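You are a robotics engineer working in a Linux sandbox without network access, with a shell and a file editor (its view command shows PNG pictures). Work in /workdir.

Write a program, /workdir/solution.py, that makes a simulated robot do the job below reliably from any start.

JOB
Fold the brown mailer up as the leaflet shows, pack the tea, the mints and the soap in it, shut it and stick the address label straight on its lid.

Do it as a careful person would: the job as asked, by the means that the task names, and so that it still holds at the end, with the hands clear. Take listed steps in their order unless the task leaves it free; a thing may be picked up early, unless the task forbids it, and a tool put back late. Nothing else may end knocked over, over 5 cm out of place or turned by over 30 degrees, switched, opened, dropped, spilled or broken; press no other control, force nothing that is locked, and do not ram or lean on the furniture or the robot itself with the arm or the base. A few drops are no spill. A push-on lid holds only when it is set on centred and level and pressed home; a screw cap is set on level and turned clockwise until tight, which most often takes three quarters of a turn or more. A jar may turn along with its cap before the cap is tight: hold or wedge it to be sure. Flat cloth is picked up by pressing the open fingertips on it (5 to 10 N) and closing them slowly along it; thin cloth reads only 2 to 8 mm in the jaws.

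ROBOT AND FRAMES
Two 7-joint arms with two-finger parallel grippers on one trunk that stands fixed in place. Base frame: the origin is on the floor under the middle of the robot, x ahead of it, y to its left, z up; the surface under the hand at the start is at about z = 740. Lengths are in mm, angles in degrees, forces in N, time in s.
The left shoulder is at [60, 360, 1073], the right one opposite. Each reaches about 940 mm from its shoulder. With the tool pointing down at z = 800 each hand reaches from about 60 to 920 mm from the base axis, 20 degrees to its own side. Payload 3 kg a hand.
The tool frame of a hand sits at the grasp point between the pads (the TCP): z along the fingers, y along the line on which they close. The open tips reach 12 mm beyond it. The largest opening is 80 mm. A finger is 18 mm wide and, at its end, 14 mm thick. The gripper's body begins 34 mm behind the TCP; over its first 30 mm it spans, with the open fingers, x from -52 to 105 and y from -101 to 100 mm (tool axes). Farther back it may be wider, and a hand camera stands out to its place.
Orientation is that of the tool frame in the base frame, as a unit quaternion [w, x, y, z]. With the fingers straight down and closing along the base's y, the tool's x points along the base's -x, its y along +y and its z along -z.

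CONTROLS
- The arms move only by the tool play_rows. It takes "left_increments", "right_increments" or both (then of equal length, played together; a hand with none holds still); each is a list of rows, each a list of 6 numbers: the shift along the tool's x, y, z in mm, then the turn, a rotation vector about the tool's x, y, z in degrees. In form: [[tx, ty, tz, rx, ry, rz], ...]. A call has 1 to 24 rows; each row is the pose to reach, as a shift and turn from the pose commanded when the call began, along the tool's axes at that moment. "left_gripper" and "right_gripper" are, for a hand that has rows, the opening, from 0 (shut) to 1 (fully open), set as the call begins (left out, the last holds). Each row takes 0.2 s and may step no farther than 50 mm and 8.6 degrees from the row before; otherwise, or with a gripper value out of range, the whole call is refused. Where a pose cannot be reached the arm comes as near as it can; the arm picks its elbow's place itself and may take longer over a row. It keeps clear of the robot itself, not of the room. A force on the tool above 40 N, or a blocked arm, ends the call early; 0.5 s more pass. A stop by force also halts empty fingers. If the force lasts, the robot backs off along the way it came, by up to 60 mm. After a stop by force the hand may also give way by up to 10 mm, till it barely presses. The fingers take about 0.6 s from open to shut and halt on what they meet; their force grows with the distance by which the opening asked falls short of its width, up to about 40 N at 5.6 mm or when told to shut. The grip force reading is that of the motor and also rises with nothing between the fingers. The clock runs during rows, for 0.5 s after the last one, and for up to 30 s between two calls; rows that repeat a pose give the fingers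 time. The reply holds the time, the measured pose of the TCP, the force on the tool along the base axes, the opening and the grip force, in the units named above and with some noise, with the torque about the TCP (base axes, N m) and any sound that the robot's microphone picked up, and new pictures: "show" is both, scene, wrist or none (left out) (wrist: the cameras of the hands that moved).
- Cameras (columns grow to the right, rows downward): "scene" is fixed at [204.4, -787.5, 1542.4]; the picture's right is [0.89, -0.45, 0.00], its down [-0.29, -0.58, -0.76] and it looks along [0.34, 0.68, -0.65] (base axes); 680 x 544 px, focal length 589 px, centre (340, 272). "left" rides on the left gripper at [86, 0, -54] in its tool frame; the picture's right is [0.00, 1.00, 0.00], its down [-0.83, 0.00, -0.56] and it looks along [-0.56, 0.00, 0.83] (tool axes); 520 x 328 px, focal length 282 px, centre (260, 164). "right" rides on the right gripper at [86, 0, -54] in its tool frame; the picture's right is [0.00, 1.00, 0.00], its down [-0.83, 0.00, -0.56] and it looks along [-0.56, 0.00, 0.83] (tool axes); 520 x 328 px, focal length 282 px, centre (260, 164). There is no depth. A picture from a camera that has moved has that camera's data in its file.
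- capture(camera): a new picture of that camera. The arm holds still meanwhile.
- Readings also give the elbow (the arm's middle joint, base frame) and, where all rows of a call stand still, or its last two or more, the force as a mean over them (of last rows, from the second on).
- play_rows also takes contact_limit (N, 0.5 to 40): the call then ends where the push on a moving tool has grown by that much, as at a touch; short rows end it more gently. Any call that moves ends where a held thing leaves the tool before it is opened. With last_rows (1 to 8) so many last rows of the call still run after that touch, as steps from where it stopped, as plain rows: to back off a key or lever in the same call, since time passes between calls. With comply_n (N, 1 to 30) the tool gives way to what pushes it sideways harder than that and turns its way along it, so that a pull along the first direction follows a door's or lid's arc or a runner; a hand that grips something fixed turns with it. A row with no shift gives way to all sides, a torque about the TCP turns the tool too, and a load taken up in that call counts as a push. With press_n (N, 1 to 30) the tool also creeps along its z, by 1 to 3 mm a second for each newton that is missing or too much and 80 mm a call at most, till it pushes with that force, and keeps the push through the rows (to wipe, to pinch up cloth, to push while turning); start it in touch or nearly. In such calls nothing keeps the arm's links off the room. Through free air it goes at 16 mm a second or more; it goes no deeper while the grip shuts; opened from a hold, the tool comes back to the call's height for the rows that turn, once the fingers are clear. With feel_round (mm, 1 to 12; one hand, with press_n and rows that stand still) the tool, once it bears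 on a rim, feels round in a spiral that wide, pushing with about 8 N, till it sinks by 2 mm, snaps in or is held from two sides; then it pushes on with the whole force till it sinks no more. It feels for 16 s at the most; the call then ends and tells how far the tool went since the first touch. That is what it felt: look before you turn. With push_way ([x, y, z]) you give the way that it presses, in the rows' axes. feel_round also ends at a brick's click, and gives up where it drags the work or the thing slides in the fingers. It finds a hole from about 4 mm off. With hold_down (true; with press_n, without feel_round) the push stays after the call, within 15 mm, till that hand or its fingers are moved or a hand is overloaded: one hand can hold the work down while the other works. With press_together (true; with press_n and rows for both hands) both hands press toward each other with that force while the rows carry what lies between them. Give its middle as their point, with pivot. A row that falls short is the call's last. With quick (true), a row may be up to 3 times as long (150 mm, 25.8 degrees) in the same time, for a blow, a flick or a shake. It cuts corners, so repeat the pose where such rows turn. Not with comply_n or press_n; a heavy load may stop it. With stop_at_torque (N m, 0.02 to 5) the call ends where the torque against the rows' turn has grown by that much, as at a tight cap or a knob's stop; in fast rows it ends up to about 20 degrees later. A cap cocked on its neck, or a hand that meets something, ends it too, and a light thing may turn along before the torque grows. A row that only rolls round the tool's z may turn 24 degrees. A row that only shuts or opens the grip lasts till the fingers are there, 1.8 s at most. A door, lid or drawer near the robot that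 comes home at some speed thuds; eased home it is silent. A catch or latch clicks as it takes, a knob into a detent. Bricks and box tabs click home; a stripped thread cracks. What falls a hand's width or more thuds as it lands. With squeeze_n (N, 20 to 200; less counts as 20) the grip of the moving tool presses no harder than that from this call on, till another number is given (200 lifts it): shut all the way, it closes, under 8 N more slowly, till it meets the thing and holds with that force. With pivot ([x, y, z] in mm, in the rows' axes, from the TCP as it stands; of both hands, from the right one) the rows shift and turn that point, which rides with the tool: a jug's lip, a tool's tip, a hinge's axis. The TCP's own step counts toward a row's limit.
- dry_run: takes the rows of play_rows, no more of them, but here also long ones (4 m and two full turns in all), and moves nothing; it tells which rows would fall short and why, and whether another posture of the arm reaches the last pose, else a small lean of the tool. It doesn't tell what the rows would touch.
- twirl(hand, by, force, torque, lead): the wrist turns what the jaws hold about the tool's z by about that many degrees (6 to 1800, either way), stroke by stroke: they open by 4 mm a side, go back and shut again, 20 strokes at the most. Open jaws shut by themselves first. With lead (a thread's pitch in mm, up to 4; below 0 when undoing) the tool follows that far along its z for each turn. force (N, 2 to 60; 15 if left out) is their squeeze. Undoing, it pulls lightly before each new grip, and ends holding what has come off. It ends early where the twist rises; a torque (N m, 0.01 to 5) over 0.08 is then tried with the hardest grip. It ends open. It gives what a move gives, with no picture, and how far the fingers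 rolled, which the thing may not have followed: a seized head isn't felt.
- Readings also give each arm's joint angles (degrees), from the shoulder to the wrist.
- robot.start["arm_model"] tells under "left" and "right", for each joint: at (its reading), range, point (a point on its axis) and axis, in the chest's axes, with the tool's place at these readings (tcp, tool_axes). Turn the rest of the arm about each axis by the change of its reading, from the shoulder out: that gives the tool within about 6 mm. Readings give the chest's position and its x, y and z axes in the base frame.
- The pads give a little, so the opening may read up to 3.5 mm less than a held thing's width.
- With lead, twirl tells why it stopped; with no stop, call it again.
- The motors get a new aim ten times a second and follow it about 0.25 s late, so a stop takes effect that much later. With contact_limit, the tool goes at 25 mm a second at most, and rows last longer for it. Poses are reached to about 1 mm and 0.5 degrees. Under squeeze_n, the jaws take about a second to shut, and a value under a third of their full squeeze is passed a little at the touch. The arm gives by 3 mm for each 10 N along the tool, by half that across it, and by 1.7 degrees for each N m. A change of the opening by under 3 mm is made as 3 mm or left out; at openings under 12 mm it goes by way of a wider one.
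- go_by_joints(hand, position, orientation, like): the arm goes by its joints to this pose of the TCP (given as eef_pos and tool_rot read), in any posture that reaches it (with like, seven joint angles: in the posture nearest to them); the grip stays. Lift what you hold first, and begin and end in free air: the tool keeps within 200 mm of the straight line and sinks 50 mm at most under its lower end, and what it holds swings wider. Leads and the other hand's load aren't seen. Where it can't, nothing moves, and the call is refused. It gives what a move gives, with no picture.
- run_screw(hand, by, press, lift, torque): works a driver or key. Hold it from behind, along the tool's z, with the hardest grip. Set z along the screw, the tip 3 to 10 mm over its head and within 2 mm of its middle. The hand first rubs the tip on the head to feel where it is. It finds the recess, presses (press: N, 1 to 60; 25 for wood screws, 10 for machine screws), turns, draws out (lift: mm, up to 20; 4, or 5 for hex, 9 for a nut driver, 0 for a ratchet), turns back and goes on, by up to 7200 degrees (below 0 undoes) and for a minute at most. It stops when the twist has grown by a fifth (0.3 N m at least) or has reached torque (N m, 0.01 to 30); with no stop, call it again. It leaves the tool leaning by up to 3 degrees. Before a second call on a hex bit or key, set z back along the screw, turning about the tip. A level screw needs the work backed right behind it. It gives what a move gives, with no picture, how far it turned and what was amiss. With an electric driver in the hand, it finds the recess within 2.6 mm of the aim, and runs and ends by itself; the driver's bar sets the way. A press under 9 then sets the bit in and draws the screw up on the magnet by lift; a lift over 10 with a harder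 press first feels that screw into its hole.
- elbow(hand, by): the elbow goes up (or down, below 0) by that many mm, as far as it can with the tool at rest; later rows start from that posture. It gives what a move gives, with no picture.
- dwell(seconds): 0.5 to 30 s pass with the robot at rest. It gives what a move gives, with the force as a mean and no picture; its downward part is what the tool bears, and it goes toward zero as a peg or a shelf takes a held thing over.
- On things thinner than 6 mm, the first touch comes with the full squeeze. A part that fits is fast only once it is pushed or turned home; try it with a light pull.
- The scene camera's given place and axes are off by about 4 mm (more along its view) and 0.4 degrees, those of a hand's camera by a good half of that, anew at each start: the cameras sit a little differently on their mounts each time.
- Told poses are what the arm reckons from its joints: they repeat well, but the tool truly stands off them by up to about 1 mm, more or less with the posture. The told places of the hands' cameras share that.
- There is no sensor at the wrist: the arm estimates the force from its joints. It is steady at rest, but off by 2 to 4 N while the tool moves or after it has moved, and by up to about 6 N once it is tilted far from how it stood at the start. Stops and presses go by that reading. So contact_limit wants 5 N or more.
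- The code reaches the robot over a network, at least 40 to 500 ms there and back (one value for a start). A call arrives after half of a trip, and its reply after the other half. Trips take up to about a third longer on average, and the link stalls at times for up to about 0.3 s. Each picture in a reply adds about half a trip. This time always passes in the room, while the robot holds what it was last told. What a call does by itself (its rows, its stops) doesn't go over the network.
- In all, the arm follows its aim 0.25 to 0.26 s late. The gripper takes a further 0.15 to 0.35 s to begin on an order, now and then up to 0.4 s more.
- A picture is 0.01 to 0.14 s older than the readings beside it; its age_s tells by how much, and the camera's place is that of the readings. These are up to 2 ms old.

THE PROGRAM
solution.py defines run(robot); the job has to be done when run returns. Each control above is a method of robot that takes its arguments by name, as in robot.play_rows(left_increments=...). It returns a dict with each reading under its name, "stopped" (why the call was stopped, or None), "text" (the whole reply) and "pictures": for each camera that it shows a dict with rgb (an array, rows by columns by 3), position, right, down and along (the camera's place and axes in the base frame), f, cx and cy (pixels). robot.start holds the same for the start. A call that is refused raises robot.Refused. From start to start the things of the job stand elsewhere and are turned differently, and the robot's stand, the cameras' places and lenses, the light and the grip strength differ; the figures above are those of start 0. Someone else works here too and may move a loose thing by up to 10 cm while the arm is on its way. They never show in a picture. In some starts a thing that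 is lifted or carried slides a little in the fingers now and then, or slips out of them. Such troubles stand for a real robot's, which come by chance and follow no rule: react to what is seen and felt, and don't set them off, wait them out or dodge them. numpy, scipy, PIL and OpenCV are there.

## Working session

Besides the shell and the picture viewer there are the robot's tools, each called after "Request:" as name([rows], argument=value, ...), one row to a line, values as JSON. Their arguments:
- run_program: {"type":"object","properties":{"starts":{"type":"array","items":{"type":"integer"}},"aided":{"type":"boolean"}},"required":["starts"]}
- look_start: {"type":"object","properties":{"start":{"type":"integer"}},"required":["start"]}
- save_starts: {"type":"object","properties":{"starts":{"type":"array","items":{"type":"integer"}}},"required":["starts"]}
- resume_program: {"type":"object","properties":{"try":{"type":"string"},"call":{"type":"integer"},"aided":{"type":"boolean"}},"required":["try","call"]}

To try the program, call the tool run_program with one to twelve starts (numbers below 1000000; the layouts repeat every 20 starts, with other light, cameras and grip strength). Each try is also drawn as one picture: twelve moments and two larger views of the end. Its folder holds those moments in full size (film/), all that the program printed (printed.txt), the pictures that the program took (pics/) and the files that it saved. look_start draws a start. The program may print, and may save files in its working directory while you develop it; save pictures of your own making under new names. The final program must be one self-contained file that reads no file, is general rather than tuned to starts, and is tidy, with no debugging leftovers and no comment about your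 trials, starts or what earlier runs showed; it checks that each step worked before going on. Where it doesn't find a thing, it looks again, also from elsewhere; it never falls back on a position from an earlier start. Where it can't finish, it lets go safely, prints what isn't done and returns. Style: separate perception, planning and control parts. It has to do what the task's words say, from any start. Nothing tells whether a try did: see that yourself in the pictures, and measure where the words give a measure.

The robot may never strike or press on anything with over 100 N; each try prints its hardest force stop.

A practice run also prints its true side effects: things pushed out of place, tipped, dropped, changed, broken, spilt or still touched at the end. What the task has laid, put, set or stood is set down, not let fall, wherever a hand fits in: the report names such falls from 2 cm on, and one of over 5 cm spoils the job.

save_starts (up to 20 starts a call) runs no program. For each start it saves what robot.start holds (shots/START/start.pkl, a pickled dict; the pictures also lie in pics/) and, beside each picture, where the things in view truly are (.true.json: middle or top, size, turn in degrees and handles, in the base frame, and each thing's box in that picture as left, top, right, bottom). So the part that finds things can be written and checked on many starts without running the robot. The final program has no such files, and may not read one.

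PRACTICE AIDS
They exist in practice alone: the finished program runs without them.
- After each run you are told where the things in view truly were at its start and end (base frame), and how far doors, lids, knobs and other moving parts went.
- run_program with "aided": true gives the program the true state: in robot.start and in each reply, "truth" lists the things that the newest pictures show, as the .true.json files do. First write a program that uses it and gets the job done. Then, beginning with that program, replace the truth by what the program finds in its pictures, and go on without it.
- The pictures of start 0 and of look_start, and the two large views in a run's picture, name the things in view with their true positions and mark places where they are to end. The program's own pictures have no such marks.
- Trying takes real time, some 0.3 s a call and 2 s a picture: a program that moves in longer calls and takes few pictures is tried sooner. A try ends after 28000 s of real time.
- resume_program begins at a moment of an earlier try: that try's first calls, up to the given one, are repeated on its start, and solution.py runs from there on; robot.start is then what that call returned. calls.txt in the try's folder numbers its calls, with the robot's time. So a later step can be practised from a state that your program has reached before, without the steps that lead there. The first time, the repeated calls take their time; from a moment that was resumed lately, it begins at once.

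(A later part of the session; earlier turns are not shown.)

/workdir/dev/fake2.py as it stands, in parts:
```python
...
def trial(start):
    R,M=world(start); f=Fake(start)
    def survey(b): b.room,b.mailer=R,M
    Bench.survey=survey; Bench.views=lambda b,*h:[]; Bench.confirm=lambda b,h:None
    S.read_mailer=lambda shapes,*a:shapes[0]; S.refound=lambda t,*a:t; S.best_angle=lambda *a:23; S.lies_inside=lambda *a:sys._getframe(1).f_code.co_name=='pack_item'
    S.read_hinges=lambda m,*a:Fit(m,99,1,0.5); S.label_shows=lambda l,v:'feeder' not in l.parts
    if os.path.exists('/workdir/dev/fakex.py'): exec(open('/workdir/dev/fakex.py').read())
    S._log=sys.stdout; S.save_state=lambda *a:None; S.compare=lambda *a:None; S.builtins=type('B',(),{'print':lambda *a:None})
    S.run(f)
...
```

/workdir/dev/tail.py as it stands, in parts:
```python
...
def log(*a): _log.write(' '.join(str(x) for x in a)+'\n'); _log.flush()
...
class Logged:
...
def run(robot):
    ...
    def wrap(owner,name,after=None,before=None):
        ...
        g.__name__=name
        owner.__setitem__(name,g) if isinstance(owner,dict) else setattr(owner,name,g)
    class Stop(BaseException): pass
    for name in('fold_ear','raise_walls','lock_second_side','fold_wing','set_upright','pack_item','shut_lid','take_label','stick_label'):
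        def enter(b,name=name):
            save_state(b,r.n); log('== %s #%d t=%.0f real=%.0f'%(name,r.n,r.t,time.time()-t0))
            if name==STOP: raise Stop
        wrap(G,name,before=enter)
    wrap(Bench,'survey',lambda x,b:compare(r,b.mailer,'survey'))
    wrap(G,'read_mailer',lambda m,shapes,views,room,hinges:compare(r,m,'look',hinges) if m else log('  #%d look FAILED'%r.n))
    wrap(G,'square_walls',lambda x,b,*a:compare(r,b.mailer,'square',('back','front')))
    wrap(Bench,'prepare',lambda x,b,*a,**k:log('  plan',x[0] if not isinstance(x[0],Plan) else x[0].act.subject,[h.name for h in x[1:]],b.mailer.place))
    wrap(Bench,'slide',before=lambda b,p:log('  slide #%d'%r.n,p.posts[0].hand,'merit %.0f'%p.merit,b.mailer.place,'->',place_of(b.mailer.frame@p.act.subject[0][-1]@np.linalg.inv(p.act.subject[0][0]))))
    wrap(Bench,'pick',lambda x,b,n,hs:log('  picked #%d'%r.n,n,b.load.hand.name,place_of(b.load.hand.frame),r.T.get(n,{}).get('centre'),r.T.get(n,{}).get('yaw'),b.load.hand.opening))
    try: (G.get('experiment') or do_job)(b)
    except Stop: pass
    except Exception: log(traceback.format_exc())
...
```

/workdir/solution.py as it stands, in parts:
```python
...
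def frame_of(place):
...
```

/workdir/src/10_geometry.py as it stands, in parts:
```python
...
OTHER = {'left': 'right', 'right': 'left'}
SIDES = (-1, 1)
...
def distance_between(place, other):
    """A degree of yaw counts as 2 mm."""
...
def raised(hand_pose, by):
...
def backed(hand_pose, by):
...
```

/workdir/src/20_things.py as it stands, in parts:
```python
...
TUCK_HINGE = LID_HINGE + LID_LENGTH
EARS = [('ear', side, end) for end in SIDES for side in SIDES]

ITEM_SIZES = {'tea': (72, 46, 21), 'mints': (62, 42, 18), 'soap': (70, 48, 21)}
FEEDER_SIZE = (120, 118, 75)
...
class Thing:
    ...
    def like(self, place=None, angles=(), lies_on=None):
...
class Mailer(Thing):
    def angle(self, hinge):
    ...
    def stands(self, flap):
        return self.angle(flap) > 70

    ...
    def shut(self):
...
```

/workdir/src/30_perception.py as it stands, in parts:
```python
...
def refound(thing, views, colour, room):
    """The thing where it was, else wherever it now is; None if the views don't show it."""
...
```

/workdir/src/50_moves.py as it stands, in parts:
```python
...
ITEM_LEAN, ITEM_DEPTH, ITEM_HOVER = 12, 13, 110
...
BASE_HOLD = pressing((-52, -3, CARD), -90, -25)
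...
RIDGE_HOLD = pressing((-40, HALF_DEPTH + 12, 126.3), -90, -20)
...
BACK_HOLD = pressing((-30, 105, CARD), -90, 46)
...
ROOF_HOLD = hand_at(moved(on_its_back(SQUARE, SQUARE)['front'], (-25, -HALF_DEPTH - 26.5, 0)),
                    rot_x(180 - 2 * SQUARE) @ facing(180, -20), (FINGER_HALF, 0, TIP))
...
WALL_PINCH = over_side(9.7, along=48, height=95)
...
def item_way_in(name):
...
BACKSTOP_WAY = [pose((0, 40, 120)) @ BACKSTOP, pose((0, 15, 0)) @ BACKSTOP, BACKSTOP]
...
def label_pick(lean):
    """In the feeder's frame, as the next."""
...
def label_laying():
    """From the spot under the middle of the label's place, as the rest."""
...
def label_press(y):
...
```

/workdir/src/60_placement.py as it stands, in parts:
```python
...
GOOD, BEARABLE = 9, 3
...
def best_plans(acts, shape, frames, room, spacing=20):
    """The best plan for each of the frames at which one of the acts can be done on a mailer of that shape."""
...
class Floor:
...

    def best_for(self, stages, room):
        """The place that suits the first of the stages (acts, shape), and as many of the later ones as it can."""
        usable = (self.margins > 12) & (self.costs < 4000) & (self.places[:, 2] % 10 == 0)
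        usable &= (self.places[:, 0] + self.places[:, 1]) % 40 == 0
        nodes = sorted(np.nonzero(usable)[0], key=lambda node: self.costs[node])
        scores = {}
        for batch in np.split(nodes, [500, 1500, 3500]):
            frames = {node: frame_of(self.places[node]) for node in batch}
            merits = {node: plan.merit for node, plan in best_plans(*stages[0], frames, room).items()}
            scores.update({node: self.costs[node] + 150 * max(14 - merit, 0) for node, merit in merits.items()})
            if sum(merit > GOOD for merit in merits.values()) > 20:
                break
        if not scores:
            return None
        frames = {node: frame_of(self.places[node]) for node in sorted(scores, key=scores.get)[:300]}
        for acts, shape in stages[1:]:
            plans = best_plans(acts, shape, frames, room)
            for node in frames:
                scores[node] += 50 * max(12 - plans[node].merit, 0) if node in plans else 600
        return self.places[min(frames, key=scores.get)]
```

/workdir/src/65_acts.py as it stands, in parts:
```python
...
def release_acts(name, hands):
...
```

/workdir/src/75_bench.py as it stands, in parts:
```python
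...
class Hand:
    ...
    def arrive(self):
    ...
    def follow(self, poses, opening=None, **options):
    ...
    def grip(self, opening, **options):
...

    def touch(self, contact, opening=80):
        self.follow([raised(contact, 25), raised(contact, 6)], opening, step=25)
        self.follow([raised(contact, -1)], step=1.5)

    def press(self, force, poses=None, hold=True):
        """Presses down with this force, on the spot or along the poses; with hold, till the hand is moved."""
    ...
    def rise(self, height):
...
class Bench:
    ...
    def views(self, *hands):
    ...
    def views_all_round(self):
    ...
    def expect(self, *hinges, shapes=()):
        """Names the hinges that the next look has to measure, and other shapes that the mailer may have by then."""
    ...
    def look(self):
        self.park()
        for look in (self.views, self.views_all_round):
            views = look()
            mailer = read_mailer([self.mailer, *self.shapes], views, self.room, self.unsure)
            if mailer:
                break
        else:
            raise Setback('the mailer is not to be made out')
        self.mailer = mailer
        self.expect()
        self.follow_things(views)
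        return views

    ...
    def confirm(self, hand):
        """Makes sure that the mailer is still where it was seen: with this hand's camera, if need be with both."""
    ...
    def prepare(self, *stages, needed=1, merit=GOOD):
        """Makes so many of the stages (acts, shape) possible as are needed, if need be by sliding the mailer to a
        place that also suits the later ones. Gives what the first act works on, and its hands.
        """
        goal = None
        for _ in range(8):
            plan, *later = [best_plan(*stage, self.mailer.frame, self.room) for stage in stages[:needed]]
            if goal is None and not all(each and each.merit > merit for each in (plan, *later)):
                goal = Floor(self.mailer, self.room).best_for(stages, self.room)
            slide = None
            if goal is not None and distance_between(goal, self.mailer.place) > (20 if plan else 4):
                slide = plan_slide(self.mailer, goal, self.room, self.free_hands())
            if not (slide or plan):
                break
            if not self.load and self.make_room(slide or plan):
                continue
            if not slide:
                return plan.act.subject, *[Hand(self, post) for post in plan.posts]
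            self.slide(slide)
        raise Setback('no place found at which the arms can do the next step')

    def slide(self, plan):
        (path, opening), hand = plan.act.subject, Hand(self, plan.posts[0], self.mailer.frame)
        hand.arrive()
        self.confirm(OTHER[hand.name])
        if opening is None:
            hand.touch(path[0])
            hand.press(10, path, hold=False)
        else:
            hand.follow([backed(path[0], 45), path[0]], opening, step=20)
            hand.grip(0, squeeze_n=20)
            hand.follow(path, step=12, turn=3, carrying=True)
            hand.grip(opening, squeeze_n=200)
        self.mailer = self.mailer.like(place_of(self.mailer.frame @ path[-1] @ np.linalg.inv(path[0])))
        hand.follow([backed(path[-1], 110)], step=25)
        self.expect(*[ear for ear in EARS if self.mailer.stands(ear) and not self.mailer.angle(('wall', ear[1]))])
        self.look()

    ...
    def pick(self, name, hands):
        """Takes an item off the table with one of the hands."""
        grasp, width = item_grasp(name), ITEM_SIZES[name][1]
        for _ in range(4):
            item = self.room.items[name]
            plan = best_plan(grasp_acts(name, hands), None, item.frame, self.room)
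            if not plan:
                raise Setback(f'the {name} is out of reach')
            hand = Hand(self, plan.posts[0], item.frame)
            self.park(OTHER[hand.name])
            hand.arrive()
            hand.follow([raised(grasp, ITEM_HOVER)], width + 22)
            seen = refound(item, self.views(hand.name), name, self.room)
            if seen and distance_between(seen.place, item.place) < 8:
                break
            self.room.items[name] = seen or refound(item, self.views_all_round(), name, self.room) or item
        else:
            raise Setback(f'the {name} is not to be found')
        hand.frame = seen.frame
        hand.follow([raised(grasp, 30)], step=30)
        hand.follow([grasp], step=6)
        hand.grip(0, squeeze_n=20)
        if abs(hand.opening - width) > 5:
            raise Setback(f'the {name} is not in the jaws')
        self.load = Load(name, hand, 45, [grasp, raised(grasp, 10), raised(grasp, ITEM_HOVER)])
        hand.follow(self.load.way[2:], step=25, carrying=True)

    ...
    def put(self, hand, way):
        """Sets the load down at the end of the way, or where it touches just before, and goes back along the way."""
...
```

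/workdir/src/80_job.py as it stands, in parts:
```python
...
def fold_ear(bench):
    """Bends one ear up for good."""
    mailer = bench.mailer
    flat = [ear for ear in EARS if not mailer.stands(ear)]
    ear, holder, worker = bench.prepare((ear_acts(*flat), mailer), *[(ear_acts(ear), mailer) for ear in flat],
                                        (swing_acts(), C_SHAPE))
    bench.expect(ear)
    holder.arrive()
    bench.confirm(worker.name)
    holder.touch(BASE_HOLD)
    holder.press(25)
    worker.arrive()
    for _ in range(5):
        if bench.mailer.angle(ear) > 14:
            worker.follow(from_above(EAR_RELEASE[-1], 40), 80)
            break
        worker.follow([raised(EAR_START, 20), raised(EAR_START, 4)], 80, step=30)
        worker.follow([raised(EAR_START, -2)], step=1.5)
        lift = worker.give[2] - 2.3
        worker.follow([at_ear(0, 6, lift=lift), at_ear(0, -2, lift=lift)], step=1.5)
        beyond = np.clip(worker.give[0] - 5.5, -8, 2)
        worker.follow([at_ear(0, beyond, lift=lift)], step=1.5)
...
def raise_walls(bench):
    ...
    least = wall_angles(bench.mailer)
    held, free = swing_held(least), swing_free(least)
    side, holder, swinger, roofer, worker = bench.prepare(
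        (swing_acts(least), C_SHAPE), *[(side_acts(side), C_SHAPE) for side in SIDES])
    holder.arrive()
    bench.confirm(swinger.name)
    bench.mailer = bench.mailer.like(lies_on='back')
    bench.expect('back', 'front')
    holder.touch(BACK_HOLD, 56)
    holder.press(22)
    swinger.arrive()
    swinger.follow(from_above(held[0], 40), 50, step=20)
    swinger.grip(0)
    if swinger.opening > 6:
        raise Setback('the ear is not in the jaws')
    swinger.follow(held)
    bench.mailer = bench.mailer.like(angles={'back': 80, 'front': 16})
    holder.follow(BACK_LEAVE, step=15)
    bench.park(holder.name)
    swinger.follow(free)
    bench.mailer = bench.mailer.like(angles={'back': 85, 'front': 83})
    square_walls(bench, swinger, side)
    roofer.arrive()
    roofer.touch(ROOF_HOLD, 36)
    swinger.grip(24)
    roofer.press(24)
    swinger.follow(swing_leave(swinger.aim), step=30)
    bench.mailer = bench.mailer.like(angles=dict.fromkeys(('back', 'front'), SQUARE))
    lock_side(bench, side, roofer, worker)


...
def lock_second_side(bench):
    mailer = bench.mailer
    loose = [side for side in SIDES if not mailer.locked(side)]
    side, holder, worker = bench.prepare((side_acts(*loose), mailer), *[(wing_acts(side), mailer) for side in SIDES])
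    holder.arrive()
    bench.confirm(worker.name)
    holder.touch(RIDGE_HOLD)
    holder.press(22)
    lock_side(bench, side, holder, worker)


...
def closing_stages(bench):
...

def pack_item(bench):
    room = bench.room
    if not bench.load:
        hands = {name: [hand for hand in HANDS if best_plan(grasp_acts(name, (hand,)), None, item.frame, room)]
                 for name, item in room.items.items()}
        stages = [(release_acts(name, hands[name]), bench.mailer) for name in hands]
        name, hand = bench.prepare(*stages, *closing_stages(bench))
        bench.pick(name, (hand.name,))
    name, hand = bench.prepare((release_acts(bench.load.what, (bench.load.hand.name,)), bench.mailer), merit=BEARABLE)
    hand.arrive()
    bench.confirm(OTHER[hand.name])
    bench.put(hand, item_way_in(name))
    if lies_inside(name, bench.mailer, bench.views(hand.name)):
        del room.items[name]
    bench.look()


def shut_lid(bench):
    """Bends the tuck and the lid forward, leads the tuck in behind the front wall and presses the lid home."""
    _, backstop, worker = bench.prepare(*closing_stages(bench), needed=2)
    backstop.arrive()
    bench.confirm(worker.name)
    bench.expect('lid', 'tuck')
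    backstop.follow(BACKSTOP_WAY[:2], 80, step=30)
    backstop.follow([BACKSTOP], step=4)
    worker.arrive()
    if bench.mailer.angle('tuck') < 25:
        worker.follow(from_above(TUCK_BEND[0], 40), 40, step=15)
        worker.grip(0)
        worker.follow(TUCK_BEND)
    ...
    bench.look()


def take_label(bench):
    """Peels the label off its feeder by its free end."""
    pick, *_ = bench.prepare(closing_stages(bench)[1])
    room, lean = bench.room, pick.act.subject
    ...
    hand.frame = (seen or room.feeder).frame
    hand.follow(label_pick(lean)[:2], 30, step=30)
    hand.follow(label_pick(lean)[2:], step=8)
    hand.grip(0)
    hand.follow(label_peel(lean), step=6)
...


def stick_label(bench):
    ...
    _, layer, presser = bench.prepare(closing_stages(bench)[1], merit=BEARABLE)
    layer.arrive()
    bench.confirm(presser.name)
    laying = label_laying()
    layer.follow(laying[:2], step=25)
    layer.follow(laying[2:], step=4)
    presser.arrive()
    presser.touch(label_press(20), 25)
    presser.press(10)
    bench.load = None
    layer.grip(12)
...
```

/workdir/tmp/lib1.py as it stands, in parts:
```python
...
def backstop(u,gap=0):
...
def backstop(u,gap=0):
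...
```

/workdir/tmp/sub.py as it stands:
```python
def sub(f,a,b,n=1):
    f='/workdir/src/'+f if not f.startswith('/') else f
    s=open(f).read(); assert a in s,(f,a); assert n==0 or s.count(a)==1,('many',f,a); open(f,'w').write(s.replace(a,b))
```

```bash
cd /workdir/tmp; cat > ed.py <<'E'
from sub import sub
sub('75_bench.py','''    def touch(self, contact, opening=80):
        self.follow([raised(contact, 25), raised(contact, 6)], opening, step=25)
        self.follow([raised(contact, -1)], step=1.5)
''','''    def touch(self, contact, opening=80, looking=True):
        """Comes down on a spot of the mailer, after a last look at whether it is still there."""
        self.arrive()
        self.follow([raised(contact, 25)], opening, step=30)
        if looking:
            self.bench.confirm(OTHER[self.name])
        self.follow([raised(contact, 6)], step=10)
        self.follow([raised(contact, -1)], step=1.5)

    def pinch(self, grasp, opening, **options):
        """Goes over an edge of the mailer along the fingers, after a last look at whether it is still there, and grips it."""
        self.arrive()
        self.follow([backed(grasp, 45)], opening, step=30)
        self.bench.confirm(OTHER[self.name])
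        self.follow([grasp], step=15)
        self.grip(0, **options)
''')
sub('75_bench.py','''        hand.arrive()
        self.confirm(OTHER[hand.name])
        if opening is None:''','''        if opening is None:''')
sub('75_bench.py','''            hand.follow([backed(path[0], 45), path[0]], opening, step=20)
            hand.grip(0, squeeze_n=20)
''','''            hand.pinch(path[0], opening, squeeze_n=20)
''')
sub('75_bench.py','''            hand.follow([raised(grasp, ITEM_HOVER)], width + 22)
            seen = refound(item, self.views(hand.name), name, self.room)
            if seen and distance_between(seen.place, item.place) < 8:
                break
            self.room.items[name] = seen or refound(item, self.views_all_round(), name, self.room) or item
''','''            hand.follow([raised(grasp, 40)], width + 22, step=25)
            seen = refound(item, self.views(hand.name), name, self.room)
            if seen and distance_between(seen.place, item.place) < 8:
                break
            hand.rise(ITEM_HOVER)
            self.room.items[name] = (refound(item, self.views(), name, self.room)
                                     or refound(item, self.views_all_round(), name, self.room) or item)
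''')
sub('75_bench.py','''        hand.follow([raised(grasp, 30)], step=30)
        hand.follow([grasp], step=6)
''','''        hand.follow([raised(grasp, 25), grasp], step=5, contact_limit=8)
''')
sub('75_bench.py',"        self.mailer = mailer\n        self.expect()","        self.mailer = mailer.like(angles={flap: 90 for flap in FLAPS if mailer.stands(flap)})\n        self.expect()")
sub('20_things.py',"EARS = [('ear', side, end) for end in SIDES for side in SIDES]\n","EARS = [('ear', side, end) for end in SIDES for side in SIDES]\nFLAPS = EARS + [('wing', side) for side in SIDES]\n")
sub('20_things.py',"return self.angle(flap) > 70","return self.angle(flap) > 78")
f='80_job.py'
sub(f,'''    holder.arrive()
    bench.confirm(worker.name)
    holder.touch(BASE_HOLD)''','''    holder.touch(BASE_HOLD)''')
sub(f,'''    holder.arrive()
    bench.confirm(swinger.name)
    bench.mailer = bench.mailer.like(lies_on='back')
    bench.expect('back', 'front')
    holder.touch(BACK_HOLD, 56)
    holder.press(22)
''','''    holder.touch(BACK_HOLD, 56)
    holder.press(22)
    bench.mailer = bench.mailer.like(lies_on='back')
    bench.expect('back', 'front')
''')
sub(f,'''    roofer.arrive()
    roofer.touch(ROOF_HOLD, 36)''','''    roofer.touch(ROOF_HOLD, 36, looking=False)''')
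sub(f,'''    holder.arrive()
    bench.confirm(worker.name)
    holder.touch(RIDGE_HOLD)''','''    holder.touch(RIDGE_HOLD)''',0)
sub(f,'''    hand.arrive()
    bench.confirm(OTHER[hand.name])
    hand.follow([backed(WALL_PINCH, 45), WALL_PINCH], 36, step=25)
    hand.grip(0)
''','''    hand.pinch(WALL_PINCH, 36)
''')
sub(f,'''        stages = [(release_acts(name, hands[name]), bench.mailer) for name in hands]
        name, hand = bench.prepare(*stages, *closing_stages(bench))
''','''        packing = [(release_acts(name, hands[name]), bench.mailer) for name in hands]
        if len(packing) == len(ITEM_SIZES):
            shutting, labelling = closing_stages(bench)
            bench.prepare(shutting, *packing, labelling, needed=1 + len(packing))
        name, hand = bench.prepare(*packing, merit=BEARABLE)
''')
sub(f,'''def pack_item(bench):
''','''def pack_item(bench):
    """Lays one item in the box. Sliding would shift them, so the empty box is first put where it can also be shut."""
''')
sub(f,"bench.prepare(*closing_stages(bench), needed=2)\n    backstop.arrive()\n    bench.confirm(worker.name)\n    bench.expect('lid', 'tuck')\n    backstop.follow(BACKSTOP_WAY[:2], 80, step=30)\n",
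 "bench.prepare(*closing_stages(bench), merit=BEARABLE)\n    backstop.arrive()\n    backstop.follow(BACKSTOP_WAY[:2], 80, step=30)\n    bench.confirm(worker.name)\n    bench.expect('lid', 'tuck')\n")
sub(f,"pick, *_ = bench.prepare(closing_stages(bench)[1])","pick, *_ = bench.prepare(closing_stages(bench)[1], merit=BEARABLE + 2)")
sub(f,'''    hand.arrive()
    seen = refound(room.feeder''','''    hand.arrive()
    hand.follow([raised(label_pick(lean)[1], 30)], 30, step=25)
    seen = refound(room.feeder''')
sub(f,"    hand.follow(label_pick(lean)[:2], 30, step=30)\n    hand.follow(label_pick(lean)[2:], step=8)\n","    hand.follow(label_pick(lean)[1:], step=8)\n")
sub(f,'''    layer.arrive()
    bench.confirm(presser.name)
    laying = label_laying()
    layer.follow(laying[:2], step=25)
    layer.follow(laying[2:], step=4)
    presser.arrive()
    presser.touch(label_press(20), 25)
''','''    laying = label_laying()
    layer.arrive()
    layer.follow([raised(laying[1], 15)], step=25)
    bench.confirm(presser.name)
    layer.follow(laying[1:], step=4)
    presser.touch(label_press(20), 25, looking=False)
''')
sub(f,'''    hand.arrive()
    bench.confirm(OTHER[hand.name])
    bench.put(hand, item_way_in(name))
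''','''    way = item_way_in(name)
    hand.arrive()
    hand.follow(way[1:2], step=25, carrying=True)
    bench.confirm(OTHER[hand.name])
    bench.put(hand, way[1:])
    hand.follow(way[:1], step=30)
''')
sub('/workdir/dev/tail.py',"    wrap(Bench,'survey'","""    def fl(x,t,v,c,room):
        if len(v)==1 and c in ITEM_SIZES or c=='white' and x is None: log('   refound #%d'%r.n,c,x and x.place,r.T.get(c,{}).get('centre'),r.T.get(c,{}).get('yaw'))
    wrap(G,'refound',fl)
    wrap(Bench,'survey'""")
sub('/workdir/dev/fake2.py',"S.refound=lambda t,*a:t","S.refound=lambda t,*a:t; S.save_state=0")
E
python ed.py; cd ..; ./dv; for s in 0 3; do (time python dev/fake2.py $s) > tmp/fk/$s.txt 2>&1 & done; wait;  grep -hv "look\|click\|refound\|^== fold_ear\|^$\|user\|sys" tmp/fk/[03].txt | cut -c1-170
```

```text
  plan ('ear', -1, -1) ['left', 'right'] [ 570. -114.   62.]
  plan ('ear', 1, 1) ['right', 'left'] [ 570. -114.   62.]
  slide #36 right merit 25 [ 570. -114.   62.] -> [ 560. -120.   90.]
  plan ('ear', 1, -1) ['right', 'left'] [ 560. -120.   90.]
  plan ('ear', -1, 1) ['left', 'right'] [ 560. -120.   90.]
== raise_walls #84 t=0 real=8
  plan 1 ['right', 'left', 'right', 'left'] [ 560. -120.   90.]
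== lock_second_side #125 t=0 real=9
  slide #125 left merit 25 [ 560. -120.   90.] -> [620. -60.  70.]
  plan -1 ['left', 'right'] [620. -60.  70.]
== fold_wing #156 t=0 real=12
  plan -1 ['right', 'left'] [620. -60.  70.]
== fold_wing #177 t=0 real=13
  picked #182 tea left [550. 219. -29.] None None 45
  plan 1 ['right', 'left'] [620. -60.  70.]
== set_upright #210 t=0 real=13
  plan -1 ['left'] [620. -60.  70.]
== pack_item #221 t=0 real=13
  slide #221 left merit 25 [516.6 -22.4  70. ] -> [520.  40.  40.]
  plan lid ['left', 'right'] [520.  40.  40.]
  slide #231 left merit 24 [520.  40.  40.] -> [540. 100.  10.]
  plan tea ['left'] [540. 100.  10.]
  picked #247 tea left [540. 510. -29.] None None 45
  plan tea ['left'] [540. 100.  10.]
== pack_item #258 t=0 real=20
  plan mints ['left'] [540. 100.  10.]
  picked #264 mints left [763. 155.  26.] None None 45
  plan mints ['left'] [540. 100.  10.]
== pack_item #274 t=0 real=20
  plan soap ['right'] [540. 100.  10.]
  picked #280 soap right [ 437.  246. -169.] None None 45
  plan soap ['right'] [540. 100.  10.]
== shut_lid #290 t=0 real=20
  plan lid ['left', 'right'] [540. 100.  10.]
== take_label #313 t=0 real=21
  plan 55 ['right', 'left'] [540. 100.  10.]
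== stick_label #320 t=0 real=21
  plan 55 ['right', 'left'] [540. 100.  10.]
END #350 t=0 real=21
real	0m22.097s
  picked #7 tea left [454. 366.  59.] None None 45
  picked #19 mints left [ 534.  253. -172.] None None 45
  slide #26 left merit 25 [328.  75. -96.] -> [420.  60. -40.]
  plan ('ear', 1, -1) ['left', 'right'] [420.  60. -40.]
  plan ('ear', 1, 1) ['right', 'left'] [420.  60. -40.]
  plan ('ear', -1, -1) ['left', 'right'] [420.  60. -40.]
  plan ('ear', -1, 1) ['right', 'left'] [420.  60. -40.]
== raise_walls #119 t=0 real=11
  picked #125 soap right [303. 391. 126.] None None 45
  slide #134 left merit 21 [420.  60. -40.] -> [540.  60.  90.]
  plan -1 ['left', 'right', 'left', 'right'] [540.  60.  90.]
== lock_second_side #187 t=0 real=19
  slide #187 left merit 25 [540.  60.  90.] -> [580.  20. 110.]
  plan 1 ['right', 'left'] [580.  20. 110.]
== fold_wing #218 t=0 real=23
  plan -1 ['left', 'right'] [580.  20. 110.]
== fold_wing #238 t=0 real=23
  plan 1 ['left', 'right'] [580.  20. 110.]
== set_upright #260 t=0 real=23
  plan -1 ['left'] [580.  20. 110.]
== pack_item #270 t=0 real=23
  slide #270 left merit 22 [476.6 -17.6 110. ] -> [480. -40. 150.]
  plan lid ['right', 'left'] [480. -40. 150.]
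  plan tea ['left'] [480. -40. 150.]
  picked #285 tea left [450. 510.  59.] None None 45
  plan tea ['left'] [480. -40. 150.]
== pack_item #295 t=0 real=26
  plan mints ['left'] [480. -40. 150.]
  picked #300 mints left [ 600.  510. -172.] None None 45
  plan mints ['left'] [480. -40. 150.]
== pack_item #311 t=0 real=26
  slide #311 left merit 25 [480. -40. 150.] -> [480. -40. 180.]
  plan soap ['right'] [480. -40. 180.]
  picked #325 soap right [ 300. -570.  126.] None None 45
  plan soap ['right'] [480. -40. 180.]
== shut_lid #336 t=0 real=28
  plan lid ['right', 'left'] [480. -40. 180.]
== take_label #359 t=0 real=29
  plan 55 ['left', 'right'] [480. -40. 180.]
== stick_label #366 t=0 real=29
  plan 55 ['left', 'right'] [480. -40. 180.]
END #395 t=0 real=29
real	0m30.328s
```

```bash
cd /workdir/tmp; cat > ed.py <<'E'
from sub import sub
f='60_placement.py'
sub(f,'''    def best_for(self, stages, room):
        """The place that suits the first of the stages (acts, shape), and as many of the later ones as it can."""''','''    def best_for(self, stages, needed, room):
        """The place that suits so many of the stages (acts, shape) as are needed, and as many later ones as it can."""''')
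sub(f,'''            frames = {node: frame_of(self.places[node]) for node in batch}
            merits = {node: plan.merit for node, plan in best_plans(*stages[0], frames, room).items()}
''','''            merits = dict.fromkeys(batch, math.inf)
            for acts, shape in stages[:needed]:
                plans = best_plans(acts, shape, {node: frame_of(self.places[node]) for node in merits}, room)
                merits = {node: min(merits[node], plan.merit) for node, plan in plans.items()}
''')
sub(f,'''        if not scores:
            return None
''','''        if not scores:
            return self.best_for(stages, needed - 1, room) if needed > 1 else None
''')
sub(f,"for acts, shape in stages[1:]:","for acts, shape in stages[needed:]:")
sub('75_bench.py',"best_for(stages, self.room)","best_for(stages, needed, self.room)")
E
python ed.py; cd ..; ./dv; cat > tmp/fkall.sh <<'E'
#!/bin/bash
# runs the offline dry run on all layouts with a frozen copy of solution.py
cd /workdir; mkdir -p tmp/fk/lib; cp solution.py tmp/fk/lib/solution.py
for s in ${@:-$(seq 0 19)}; do PYTHONPATH=/workdir/tmp/fk/lib OMP_NUM_THREADS=1 nice python dev/fake2.py $s > tmp/fk/$s.txt 2>&1; done
E
chmod +x tmp/fkall.sh; (tmp/fkall.sh > /dev/null 2>&1 &); sleep 3
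```

```text
(no output)
```

Request:
run_program(starts=[0,3,1,7], aided=true)

```text
start 0: the program ran to its end; ended at 1091 s after 468 calls; force stops 1, the hardest at 40 N; side effects: none; picture: runs/066_start0/film.png
truly, at the start (base frame, mm): brown mailer middle [570.0, -114.0, 741.0], turned 62.0 degrees; tea middle [550.0, 219.0, 750.0], turned -29.0 degrees; brown mailer inside top [567.0, -113.0, 743.0], turned 62.0 degrees; mints middle [763.0, 155.0, 749.0], turned 26.0 degrees; soap middle [437.0, 246.0, 750.0], turned -169.0 degrees; address label middle [738.0, -449.0, 815.0], turned -69.0 degrees; brown mailer right lid wing middle [459.0, 76.0, 741.0], turned to 0.0 degrees (shut 90.0, open 0.0); brown mailer left front ear middle [593.0, -271.0, 741.0], turned to -0.0 degrees (shut 90.0, open 0.0); brown mailer right back ear middle [548.0, 42.0, 741.0], turned to 0.0 degrees (shut 90.0, open 0.0); brown mailer left outer wall middle [507.0, -235.0, 741.0], turned to 0.0 degrees (shut 90.0, open 0.0); brown mailer left wall top middle [490.0, -266.0, 741.0], turned to 0.0 degrees (shut 90.0, open 0.0); brown mailer right inner wall middle [667.0, 69.0, 741.0], turned to 0.0 degrees (shut 90.0, open 0.0); brown mailer left inner wall middle [473.0, -298.0, 741.0], turned to 0.0 degrees (shut 90.0, open 0.0); brown mailer front wall middle [653.0, -158.0, 741.0], turned to 0.0 degrees (shut 90.0, open 0.0); brown mailer right wall top middle [651.0, 37.0, 741.0], turned to 0.0 degrees (shut 90.0, open 0.0); brown mailer left back ear middle [429.0, -184.0, 741.0], turned to 0.0 degrees (shut 90.0, open 0.0)
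truly, at the end (base frame, mm): address label middle [544.0, 159.0, 806.0], turned 21.0 degrees; brown mailer back wall middle [502.0, 213.0, 774.0], turned to 91.1 degrees (shut 90.0, open 0.0); brown mailer right wall top middle [617.0, 190.0, 807.0], turned to 88.7 degrees (shut 90.0, open 0.0); brown mailer lid middle [523.0, 156.0, 804.0], turned to 91.1 degrees (shut 90.0, open 0.0); brown mailer left wall top middle [429.0, 121.0, 807.0], turned to 80.0 degrees (shut 90.0, open 0.0); brown mailer right inner wall middle [614.0, 189.0, 775.0], turned to 90.6 degrees (shut 90.0, open 0.0); brown mailer right outer wall middle [620.0, 192.0, 774.0], turned to 89.6 degrees (shut 90.0, open 0.0); brown mailer left inner wall middle [433.0, 122.0, 776.0], turned to 99.3 degrees (shut 90.0, open 0.0); brown mailer left outer wall middle [426.0, 120.0, 774.0], turned to 89.7 degrees (shut 90.0, open 0.0)
truly, parts that move: brown mailer right lid wing turns from 90 (shut) to 0 (open) degrees: 0 at the start, 0 to 172 on the way, 89.6 at the end; brown mailer left front ear turns from 90 (shut) to 0 (open) degrees: -0 at the start, -0 to 172 on the way, 89.6 at the end; brown mailer right back ear turns from 90 (shut) to 0 (open) degrees: 0 at the start, 0 to 172 on the way, 89.6 at the end; brown mailer left outer wall turns from 90 (shut) to 0 (open) degrees: 0 at the start, 0 to 90.5 on the way, 89.7 at the end; brown mailer left wall top turns from 90 (shut) to 0 (open) degrees: 0 at the start, 0 to 98.9 on the way, 80 at the end; brown mailer right inner wall turns from 90 (shut) to 0 (open) degrees: 0 at the start, 0 to 100.4 on the way, 90.6 at the end; brown mailer left inner wall turns from 90 (shut) to 0 (open) degrees: 0 at the start, 0 to 100.3 on the way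, 99.3 at the end; brown mailer front wall turns from 90 (shut) to 0 (open) degrees: 0 at the start, -7.8 to 92.2 on the way, 89.3 at the end
fold 1 of the ears: stopped in row 24 (right hand): the force on the tool passed its limit at 40 N (the readings are from after the stop); the commanded pose is now the measured one

start 3: the program ran to its end; ended at 854 s after 360 calls; force stops 0; side effects: none; picture: runs/066_start3/film.png
truly, at the start (base frame, mm): brown mailer middle [328.0, 75.0, 741.0], turned -96.0 degrees; tea middle [454.0, 366.0, 750.0], turned 59.0 degrees; brown mailer inside top [332.0, 74.0, 743.0], turned -96.0 degrees; mints middle [534.0, 253.0, 749.0], turned -172.0 degrees; soap middle [303.0, 391.0, 750.0], turned 126.0 degrees; address label middle [615.0, -275.0, 815.0], turned -91.0 degrees; brown mailer right lid wing middle [501.0, -62.0, 741.0], turned to 0.0 degrees (shut 90.0, open 0.0); brown mailer right back ear middle [406.0, -63.0, 741.0], turned to 0.0 degrees (shut 90.0, open 0.0); brown mailer lid middle [513.0, 53.0, 741.0], turned to -0.0 degrees (shut 90.0, open 0.0); brown mailer back wall middle [422.0, 64.0, 741.0], turned to -0.0 degrees (shut 90.0, open 0.0); brown mailer tuck flap middle [602.0, 43.0, 741.0], turned to -0.0 degrees (shut 90.0, open 0.0); brown mailer right outer wall middle [313.0, -61.0, 741.0], turned to 0.0 degrees (shut 90.0, open 0.0); brown mailer left inner wall middle [351.0, 280.0, 741.0], turned to 0.0 degrees (shut 90.0, open 0.0); brown mailer right wall top middle [309.0, -96.0, 741.0], turned to 0.0 degrees (shut 90.0, open 0.0); brown mailer left back ear middle [435.0, 191.0, 741.0], turned to 0.0 degrees (shut 90.0, open 0.0); brown mailer left lid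 wing middle [527.0, 169.0, 741.0], turned to 0.0 degrees (shut 90.0, open 0.0)
truly, at the end (base frame, mm): brown mailer middle [562.0, 64.0, 786.0], turned 79.0 degrees; tea middle [449.0, 570.0, 750.0], turned 58.0 degrees; brown mailer inside top [558.0, 64.0, 784.0], turned 79.0 degrees; soap middle [303.0, 391.0, 750.0], turned 126.0 degrees; address label middle [615.0, -275.0, 815.0], turned -91.0 degrees; brown mailer right front ear middle [590.0, 160.0, 856.0], turned to 90.0 degrees (shut 90.0, open 0.0); brown mailer right inner wall middle [599.0, 268.0, 787.0], turned to -0.1 degrees (shut 90.0, open 0.0); brown mailer right wall top middle [593.0, 233.0, 787.0], turned to -0.1 degrees (shut 90.0, open 0.0); brown mailer right outer wall middle [586.0, 197.0, 787.0], turned to 1.0 degrees (shut 90.0, open 0.0); label feeder middle [655.0, -275.0, 777.0], turned -91.0 degrees; brown mailer right back ear middle [508.0, 175.0, 770.0], turned to 90.1 degrees (shut 90.0, open 0.0); brown mailer left inner wall middle [523.0, -140.0, 787.0], turned to -0.0 degrees (shut 90.0, open 0.0); brown mailer right lid wing middle [418.0, 209.0, 742.0], turned to 1.2 degrees (shut 90.0, open 0.0); brown mailer front wall middle [598.0, 57.0, 862.0], turned to 54.1 degrees (shut 90.0, open 0.0); brown mailer left wall top middle [530.0, -105.0, 787.0], turned to -0.0 degrees (shut 90.0, open 0.0); brown mailer left front ear middle [554.0, -36.0, 856.0], turned to 89.9 degrees (shut 90.0, open 0.0)
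truly, parts that move: brown mailer right lid wing turns from 90 (shut) to 0 (open) degrees: 0 at the start, 0 to 1.2 on the way, 1.2 at the end; brown mailer right back ear turns from 90 (shut) to 0 (open) degrees: 0 at the start, 0 to 172 on the way, 90.1 at the end; brown mailer lid turns from 90 (shut) to 0 (open) degrees: -0 at the start, -0.3 to 12.5 on the way, -0.3 at the end; brown mailer back wall turns from 90 (shut) to 0 (open) degrees: -0 at the start, -0 to 92.2 on the way, 45.9 at the end; brown mailer tuck flap turns from 90 (shut) to 0 (open) degrees: -0 at the start, -0 to 1.8 on the way, 1.3 at the end; brown mailer right outer wall turns from 90 (shut) to 0 (open) degrees: 0 at the start, 0 to 2.1 on the way, 1 at the end; brown mailer left inner wall turns from 90 (shut) to 0 (open) degrees: 0 at the start, 0 to 0 on the way, -0 at the end; brown mailer right wall top turns from 90 (shut) to 0 (open) degrees: 0 at the start, -0.1 to 0 on the way, -0.1 at the end
fold 4 of the ears: no place found at which the arms can do the next step
fold 1 of the ears: right hand out of reach, approached as far as the arm can: row 2 (row 2: the arm would meet the other arm; short by 3.0 mm and 0.0 degrees)
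raise the walls: the walls have not come up
raise the walls: right hand out of reach, approached as far as the arm can: row 6 (row 6: the arm would meet the other arm; short by 27.0 mm and 0.0 degrees)
raise the walls: the walls have not come up
not done: raise the walls
not done: lock the second side wall
not done: fold 2 of the wings
not done: set the box upright
not done: pack the tea, mints, soap
not done: shut the lid
not done: take the label
not done: stick the label on

start 1: the program ran to its end; ended at 686 s after 287 calls; force stops 2, the hardest at 40 N; side effects: none; picture: runs/066_start1/film.png
truly, at the start (base frame, mm): brown mailer middle [504.0, -2.0, 741.0], turned -73.0 degrees; tea middle [626.0, 408.0, 750.0], turned 169.0 degrees; brown mailer inside top [508.0, -1.0, 743.0], turned -73.0 degrees; mints middle [659.0, 310.0, 749.0], turned 65.0 degrees; soap middle [435.0, 302.0, 750.0], turned -126.0 degrees; address label middle [648.0, -230.0, 815.0], turned -85.0 degrees; brown mailer right wall top middle [555.0, -167.0, 741.0], turned to 0.0 degrees (shut 90.0, open 0.0); brown mailer right outer wall middle [544.0, -132.0, 741.0], turned to 0.0 degrees (shut 90.0, open 0.0); brown mailer right inner wall middle [565.0, -200.0, 741.0], turned to 0.0 degrees (shut 90.0, open 0.0); brown mailer right front ear middle [453.0, -151.0, 741.0], turned to -0.0 degrees (shut 90.0, open 0.0); label feeder middle [688.0, -226.0, 777.0], turned -85.0 degrees; brown mailer left inner wall middle [443.0, 196.0, 741.0], turned to 0.0 degrees (shut 90.0, open 0.0); brown mailer right back ear middle [630.0, -97.0, 741.0], turned to 0.0 degrees (shut 90.0, open 0.0); brown mailer left back ear middle [555.0, 147.0, 741.0],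 turned to 0.0 degrees (shut 90.0, open 0.0); brown mailer left lid wing middle [649.0, 164.0, 741.0], turned to 0.0 degrees (shut 90.0, open 0.0); brown mailer left wall top middle [453.0, 162.0, 741.0], turned to 0.0 degrees (shut 90.0, open 0.0)
truly, at the end (base frame, mm): brown mailer middle [478.0, -28.0, 786.0], turned -79.0 degrees; tea middle [626.0, 408.0, 750.0], turned 169.0 degrees; brown mailer inside top [482.0, -27.0, 784.0], turned -79.0 degrees; mints middle [659.0, 310.0, 749.0], turned 65.0 degrees; soap middle [419.0, 571.0, 750.0], turned -127.0 degrees; address label middle [648.0, -230.0, 815.0], turned -85.0 degrees; brown mailer right front ear middle [488.0, -128.0, 857.0], turned to 90.3 degrees (shut 90.0, open 0.0); brown mailer right inner wall middle [520.0, -231.0, 788.0], turned to -0.1 degrees (shut 90.0, open 0.0); brown mailer right wall top middle [513.0, -196.0, 787.0], turned to -0.1 degrees (shut 90.0, open 0.0); brown mailer left wall top middle [484.0, 125.0, 820.0], turned to 47.7 degrees (shut 90.0, open 0.0); brown mailer right outer wall middle [505.0, -161.0, 787.0], turned to 1.0 degrees (shut 90.0, open 0.0); brown mailer left inner wall middle [502.0, 99.0, 833.0], turned to 59.4 degrees (shut 90.0, open 0.0); brown mailer left front ear middle [448.0, 69.0, 857.0], turned to 89.1 degrees (shut 90.0, open 0.0); brown mailer left outer wall middle [470.0, 99.0, 802.0], turned to 45.8 degrees (shut 90.0, open 0.0); label feeder middle [688.0, -226.0, 777.0], turned -85.0 degrees; brown mailer front wall middle [441.0, -35.0, 862.0], turned to 53.2 degrees (shut 90.0, open 0.0)
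truly, parts that move: brown mailer right wall top turns from 90 (shut) to 0 (open) degrees: 0 at the start, -0.1 to 0 on the way, -0.1 at the end; brown mailer right outer wall turns from 90 (shut) to 0 (open) degrees: 0 at the start, 0 to 1 on the way, 1 at the end; brown mailer right inner wall turns from 90 (shut) to 0 (open) degrees: 0 at the start, -0.1 to 0 on the way, -0.1 at the end; brown mailer right front ear turns from 90 (shut) to 0 (open) degrees: -0 at the start, -0 to 172 on the way, 90.3 at the end; brown mailer left inner wall turns from 90 (shut) to 0 (open) degrees: 0 at the start, 0 to 112.2 on the way, 59.4 at the end; brown mailer right back ear turns from 90 (shut) to 0 (open) degrees: 0 at the start, 0 to 172 on the way, 89.2 at the end; brown mailer left back ear turns from 90 (shut) to 0 (open) degrees: 0 at the start, 0 to 172 on the way, 86.5 at the end; brown mailer left lid wing turns from 90 (shut) to 0 (open) degrees: 0 at the start, 0 to 0 on the way, 0 at the end
fold 4 of the ears: stopped in row 24 (right hand): the force on the tool passed its limit at 40 N (the readings are from after the stop); the commanded pose is now the measured one
raise the walls: left hand out of reach, approached as far as the arm can: row 7 (row 7: the arm is stretched; short by 9.0 mm and 0.0 degrees)
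raise the walls: the mailer has moved
raise the walls: stopped in row 3 (right hand): the force on the tool passed its limit at 40 N (the readings are from after the stop); the commanded pose is now the measured one
not done: raise the walls
not done: lock the second side wall
not done: fold 2 of the wings
not done: set the box upright
not done: pack the tea, mints, soap
not done: shut the lid
not done: take the label
not done: stick the label on

start 7: the program ran to its end; ended at 693 s after 303 calls; force stops 0; side effects: none; picture: runs/066_start7/film.png
truly, at the start (base frame, mm): brown mailer middle [577.0, -140.0, 741.0], turned -2.0 degrees; tea middle [679.0, 250.0, 750.0], turned 70.0 degrees; brown mailer inside top [577.0, -136.0, 743.0], turned -2.0 degrees; mints middle [443.0, 245.0, 749.0], turned -30.0 degrees; soap middle [630.0, 344.0, 750.0], turned -92.0 degrees; address label middle [530.0, -432.0, 815.0], turned -109.0 degrees; brown mailer left front ear middle [446.0, -227.0, 741.0], turned to -0.0 degrees (shut 90.0, open 0.0); brown mailer tuck flap middle [588.0, 135.0, 741.0], turned to -0.0 degrees (shut 90.0, open 0.0); brown mailer front wall middle [573.0, -234.0, 741.0], turned to 0.0 degrees (shut 90.0, open 0.0); brown mailer left lid wing middle [469.0, 52.0, 741.0], turned to 0.0 degrees (shut 90.0, open 0.0); brown mailer left outer wall middle [441.0, -134.0, 741.0], turned to -0.0 degrees (shut 90.0, open 0.0); brown mailer left wall top middle [405.0, -133.0, 741.0], turned to -0.0 degrees (shut 90.0, open 0.0); brown mailer lid middle [585.0, 46.0, 741.0], turned to -0.0 degrees (shut 90.0, open 0.0); label feeder middle [569.0, -445.0, 777.0], turned -109.0 degrees; brown mailer left inner wall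 middle [370.0, -132.0, 741.0], turned to -0.0 degrees (shut 90.0, open 0.0); brown mailer left back ear middle [453.0, -42.0, 741.0], turned to 0.0 degrees (shut 90.0, open 0.0)
truly, at the end (base frame, mm): brown mailer middle [583.0, 20.0, 742.0], turned 38.0 degrees; tea middle [683.0, 260.0, 750.0], turned 68.0 degrees; brown mailer inside top [580.0, 23.0, 743.0], turned 38.0 degrees; mints middle [451.0, 330.0, 749.0], turned 150.0 degrees; soap middle [630.0, 344.0, 750.0], turned -92.0 degrees; address label middle [530.0, -432.0, 815.0], turned -109.0 degrees; brown mailer tuck flap middle [448.0, 192.0, 886.0], turned to 1.2 degrees (shut 90.0, open 0.0); brown mailer right lid wing middle [580.0, 213.0, 827.0], turned to 0.1 degrees (shut 90.0, open 0.0); label feeder middle [569.0, -445.0, 777.0], turned -109.0 degrees; brown mailer lid middle [488.0, 141.0, 826.0], turned to -0.3 degrees (shut 90.0, open 0.0); brown mailer left lid wing middle [397.0, 69.0, 827.0], turned to 1.2 degrees (shut 90.0, open 0.0); brown mailer right back ear middle [621.0, 133.0, 783.0], turned to 89.6 degrees (shut 90.0, open 0.0)
truly, parts that move: brown mailer left front ear turns from 90 (shut) to 0 (open) degrees: -0 at the start, -0 to 172 on the way, 86.1 at the end; brown mailer tuck flap turns from 90 (shut) to 0 (open) degrees: -0 at the start, -0 to 1.2 on the way, 1.2 at the end; brown mailer front wall turns from 90 (shut) to 0 (open) degrees: 0 at the start, -7.6 to 88.6 on the way, 50.3 at the end; brown mailer left lid wing turns from 90 (shut) to 0 (open) degrees: 0 at the start, 0 to 1.3 on the way, 1.2 at the end; brown mailer left outer wall turns from 90 (shut) to 0 (open) degrees: -0 at the start, -0 to 8.2 on the way, -0 at the end; brown mailer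 left wall top turns from 90 (shut) to 0 (open) degrees: -0 at the start, -0 to 30.1 on the way, 29.6 at the end; brown mailer lid turns from 90 (shut) to 0 (open) degrees: -0 at the start, -0.3 to 6.8 on the way, -0.3 at the end; brown mailer left inner wall turns from 90 (shut) to 0 (open) degrees: -0 at the start, -0.3 to -0 on the way, -0.3 at the end
raise the walls: the walls have not come up
fold 1 of the ears: the mailer has moved
fold 1 of the ears: the mailer has moved
not done: fold 1 of the ears
not done: raise the walls
not done: lock the second side wall
not done: fold 2 of the wings
not done: set the box upright
not done: pack the tea, mints, soap
not done: shut the lid
not done: take the label
not done: stick the label on
```

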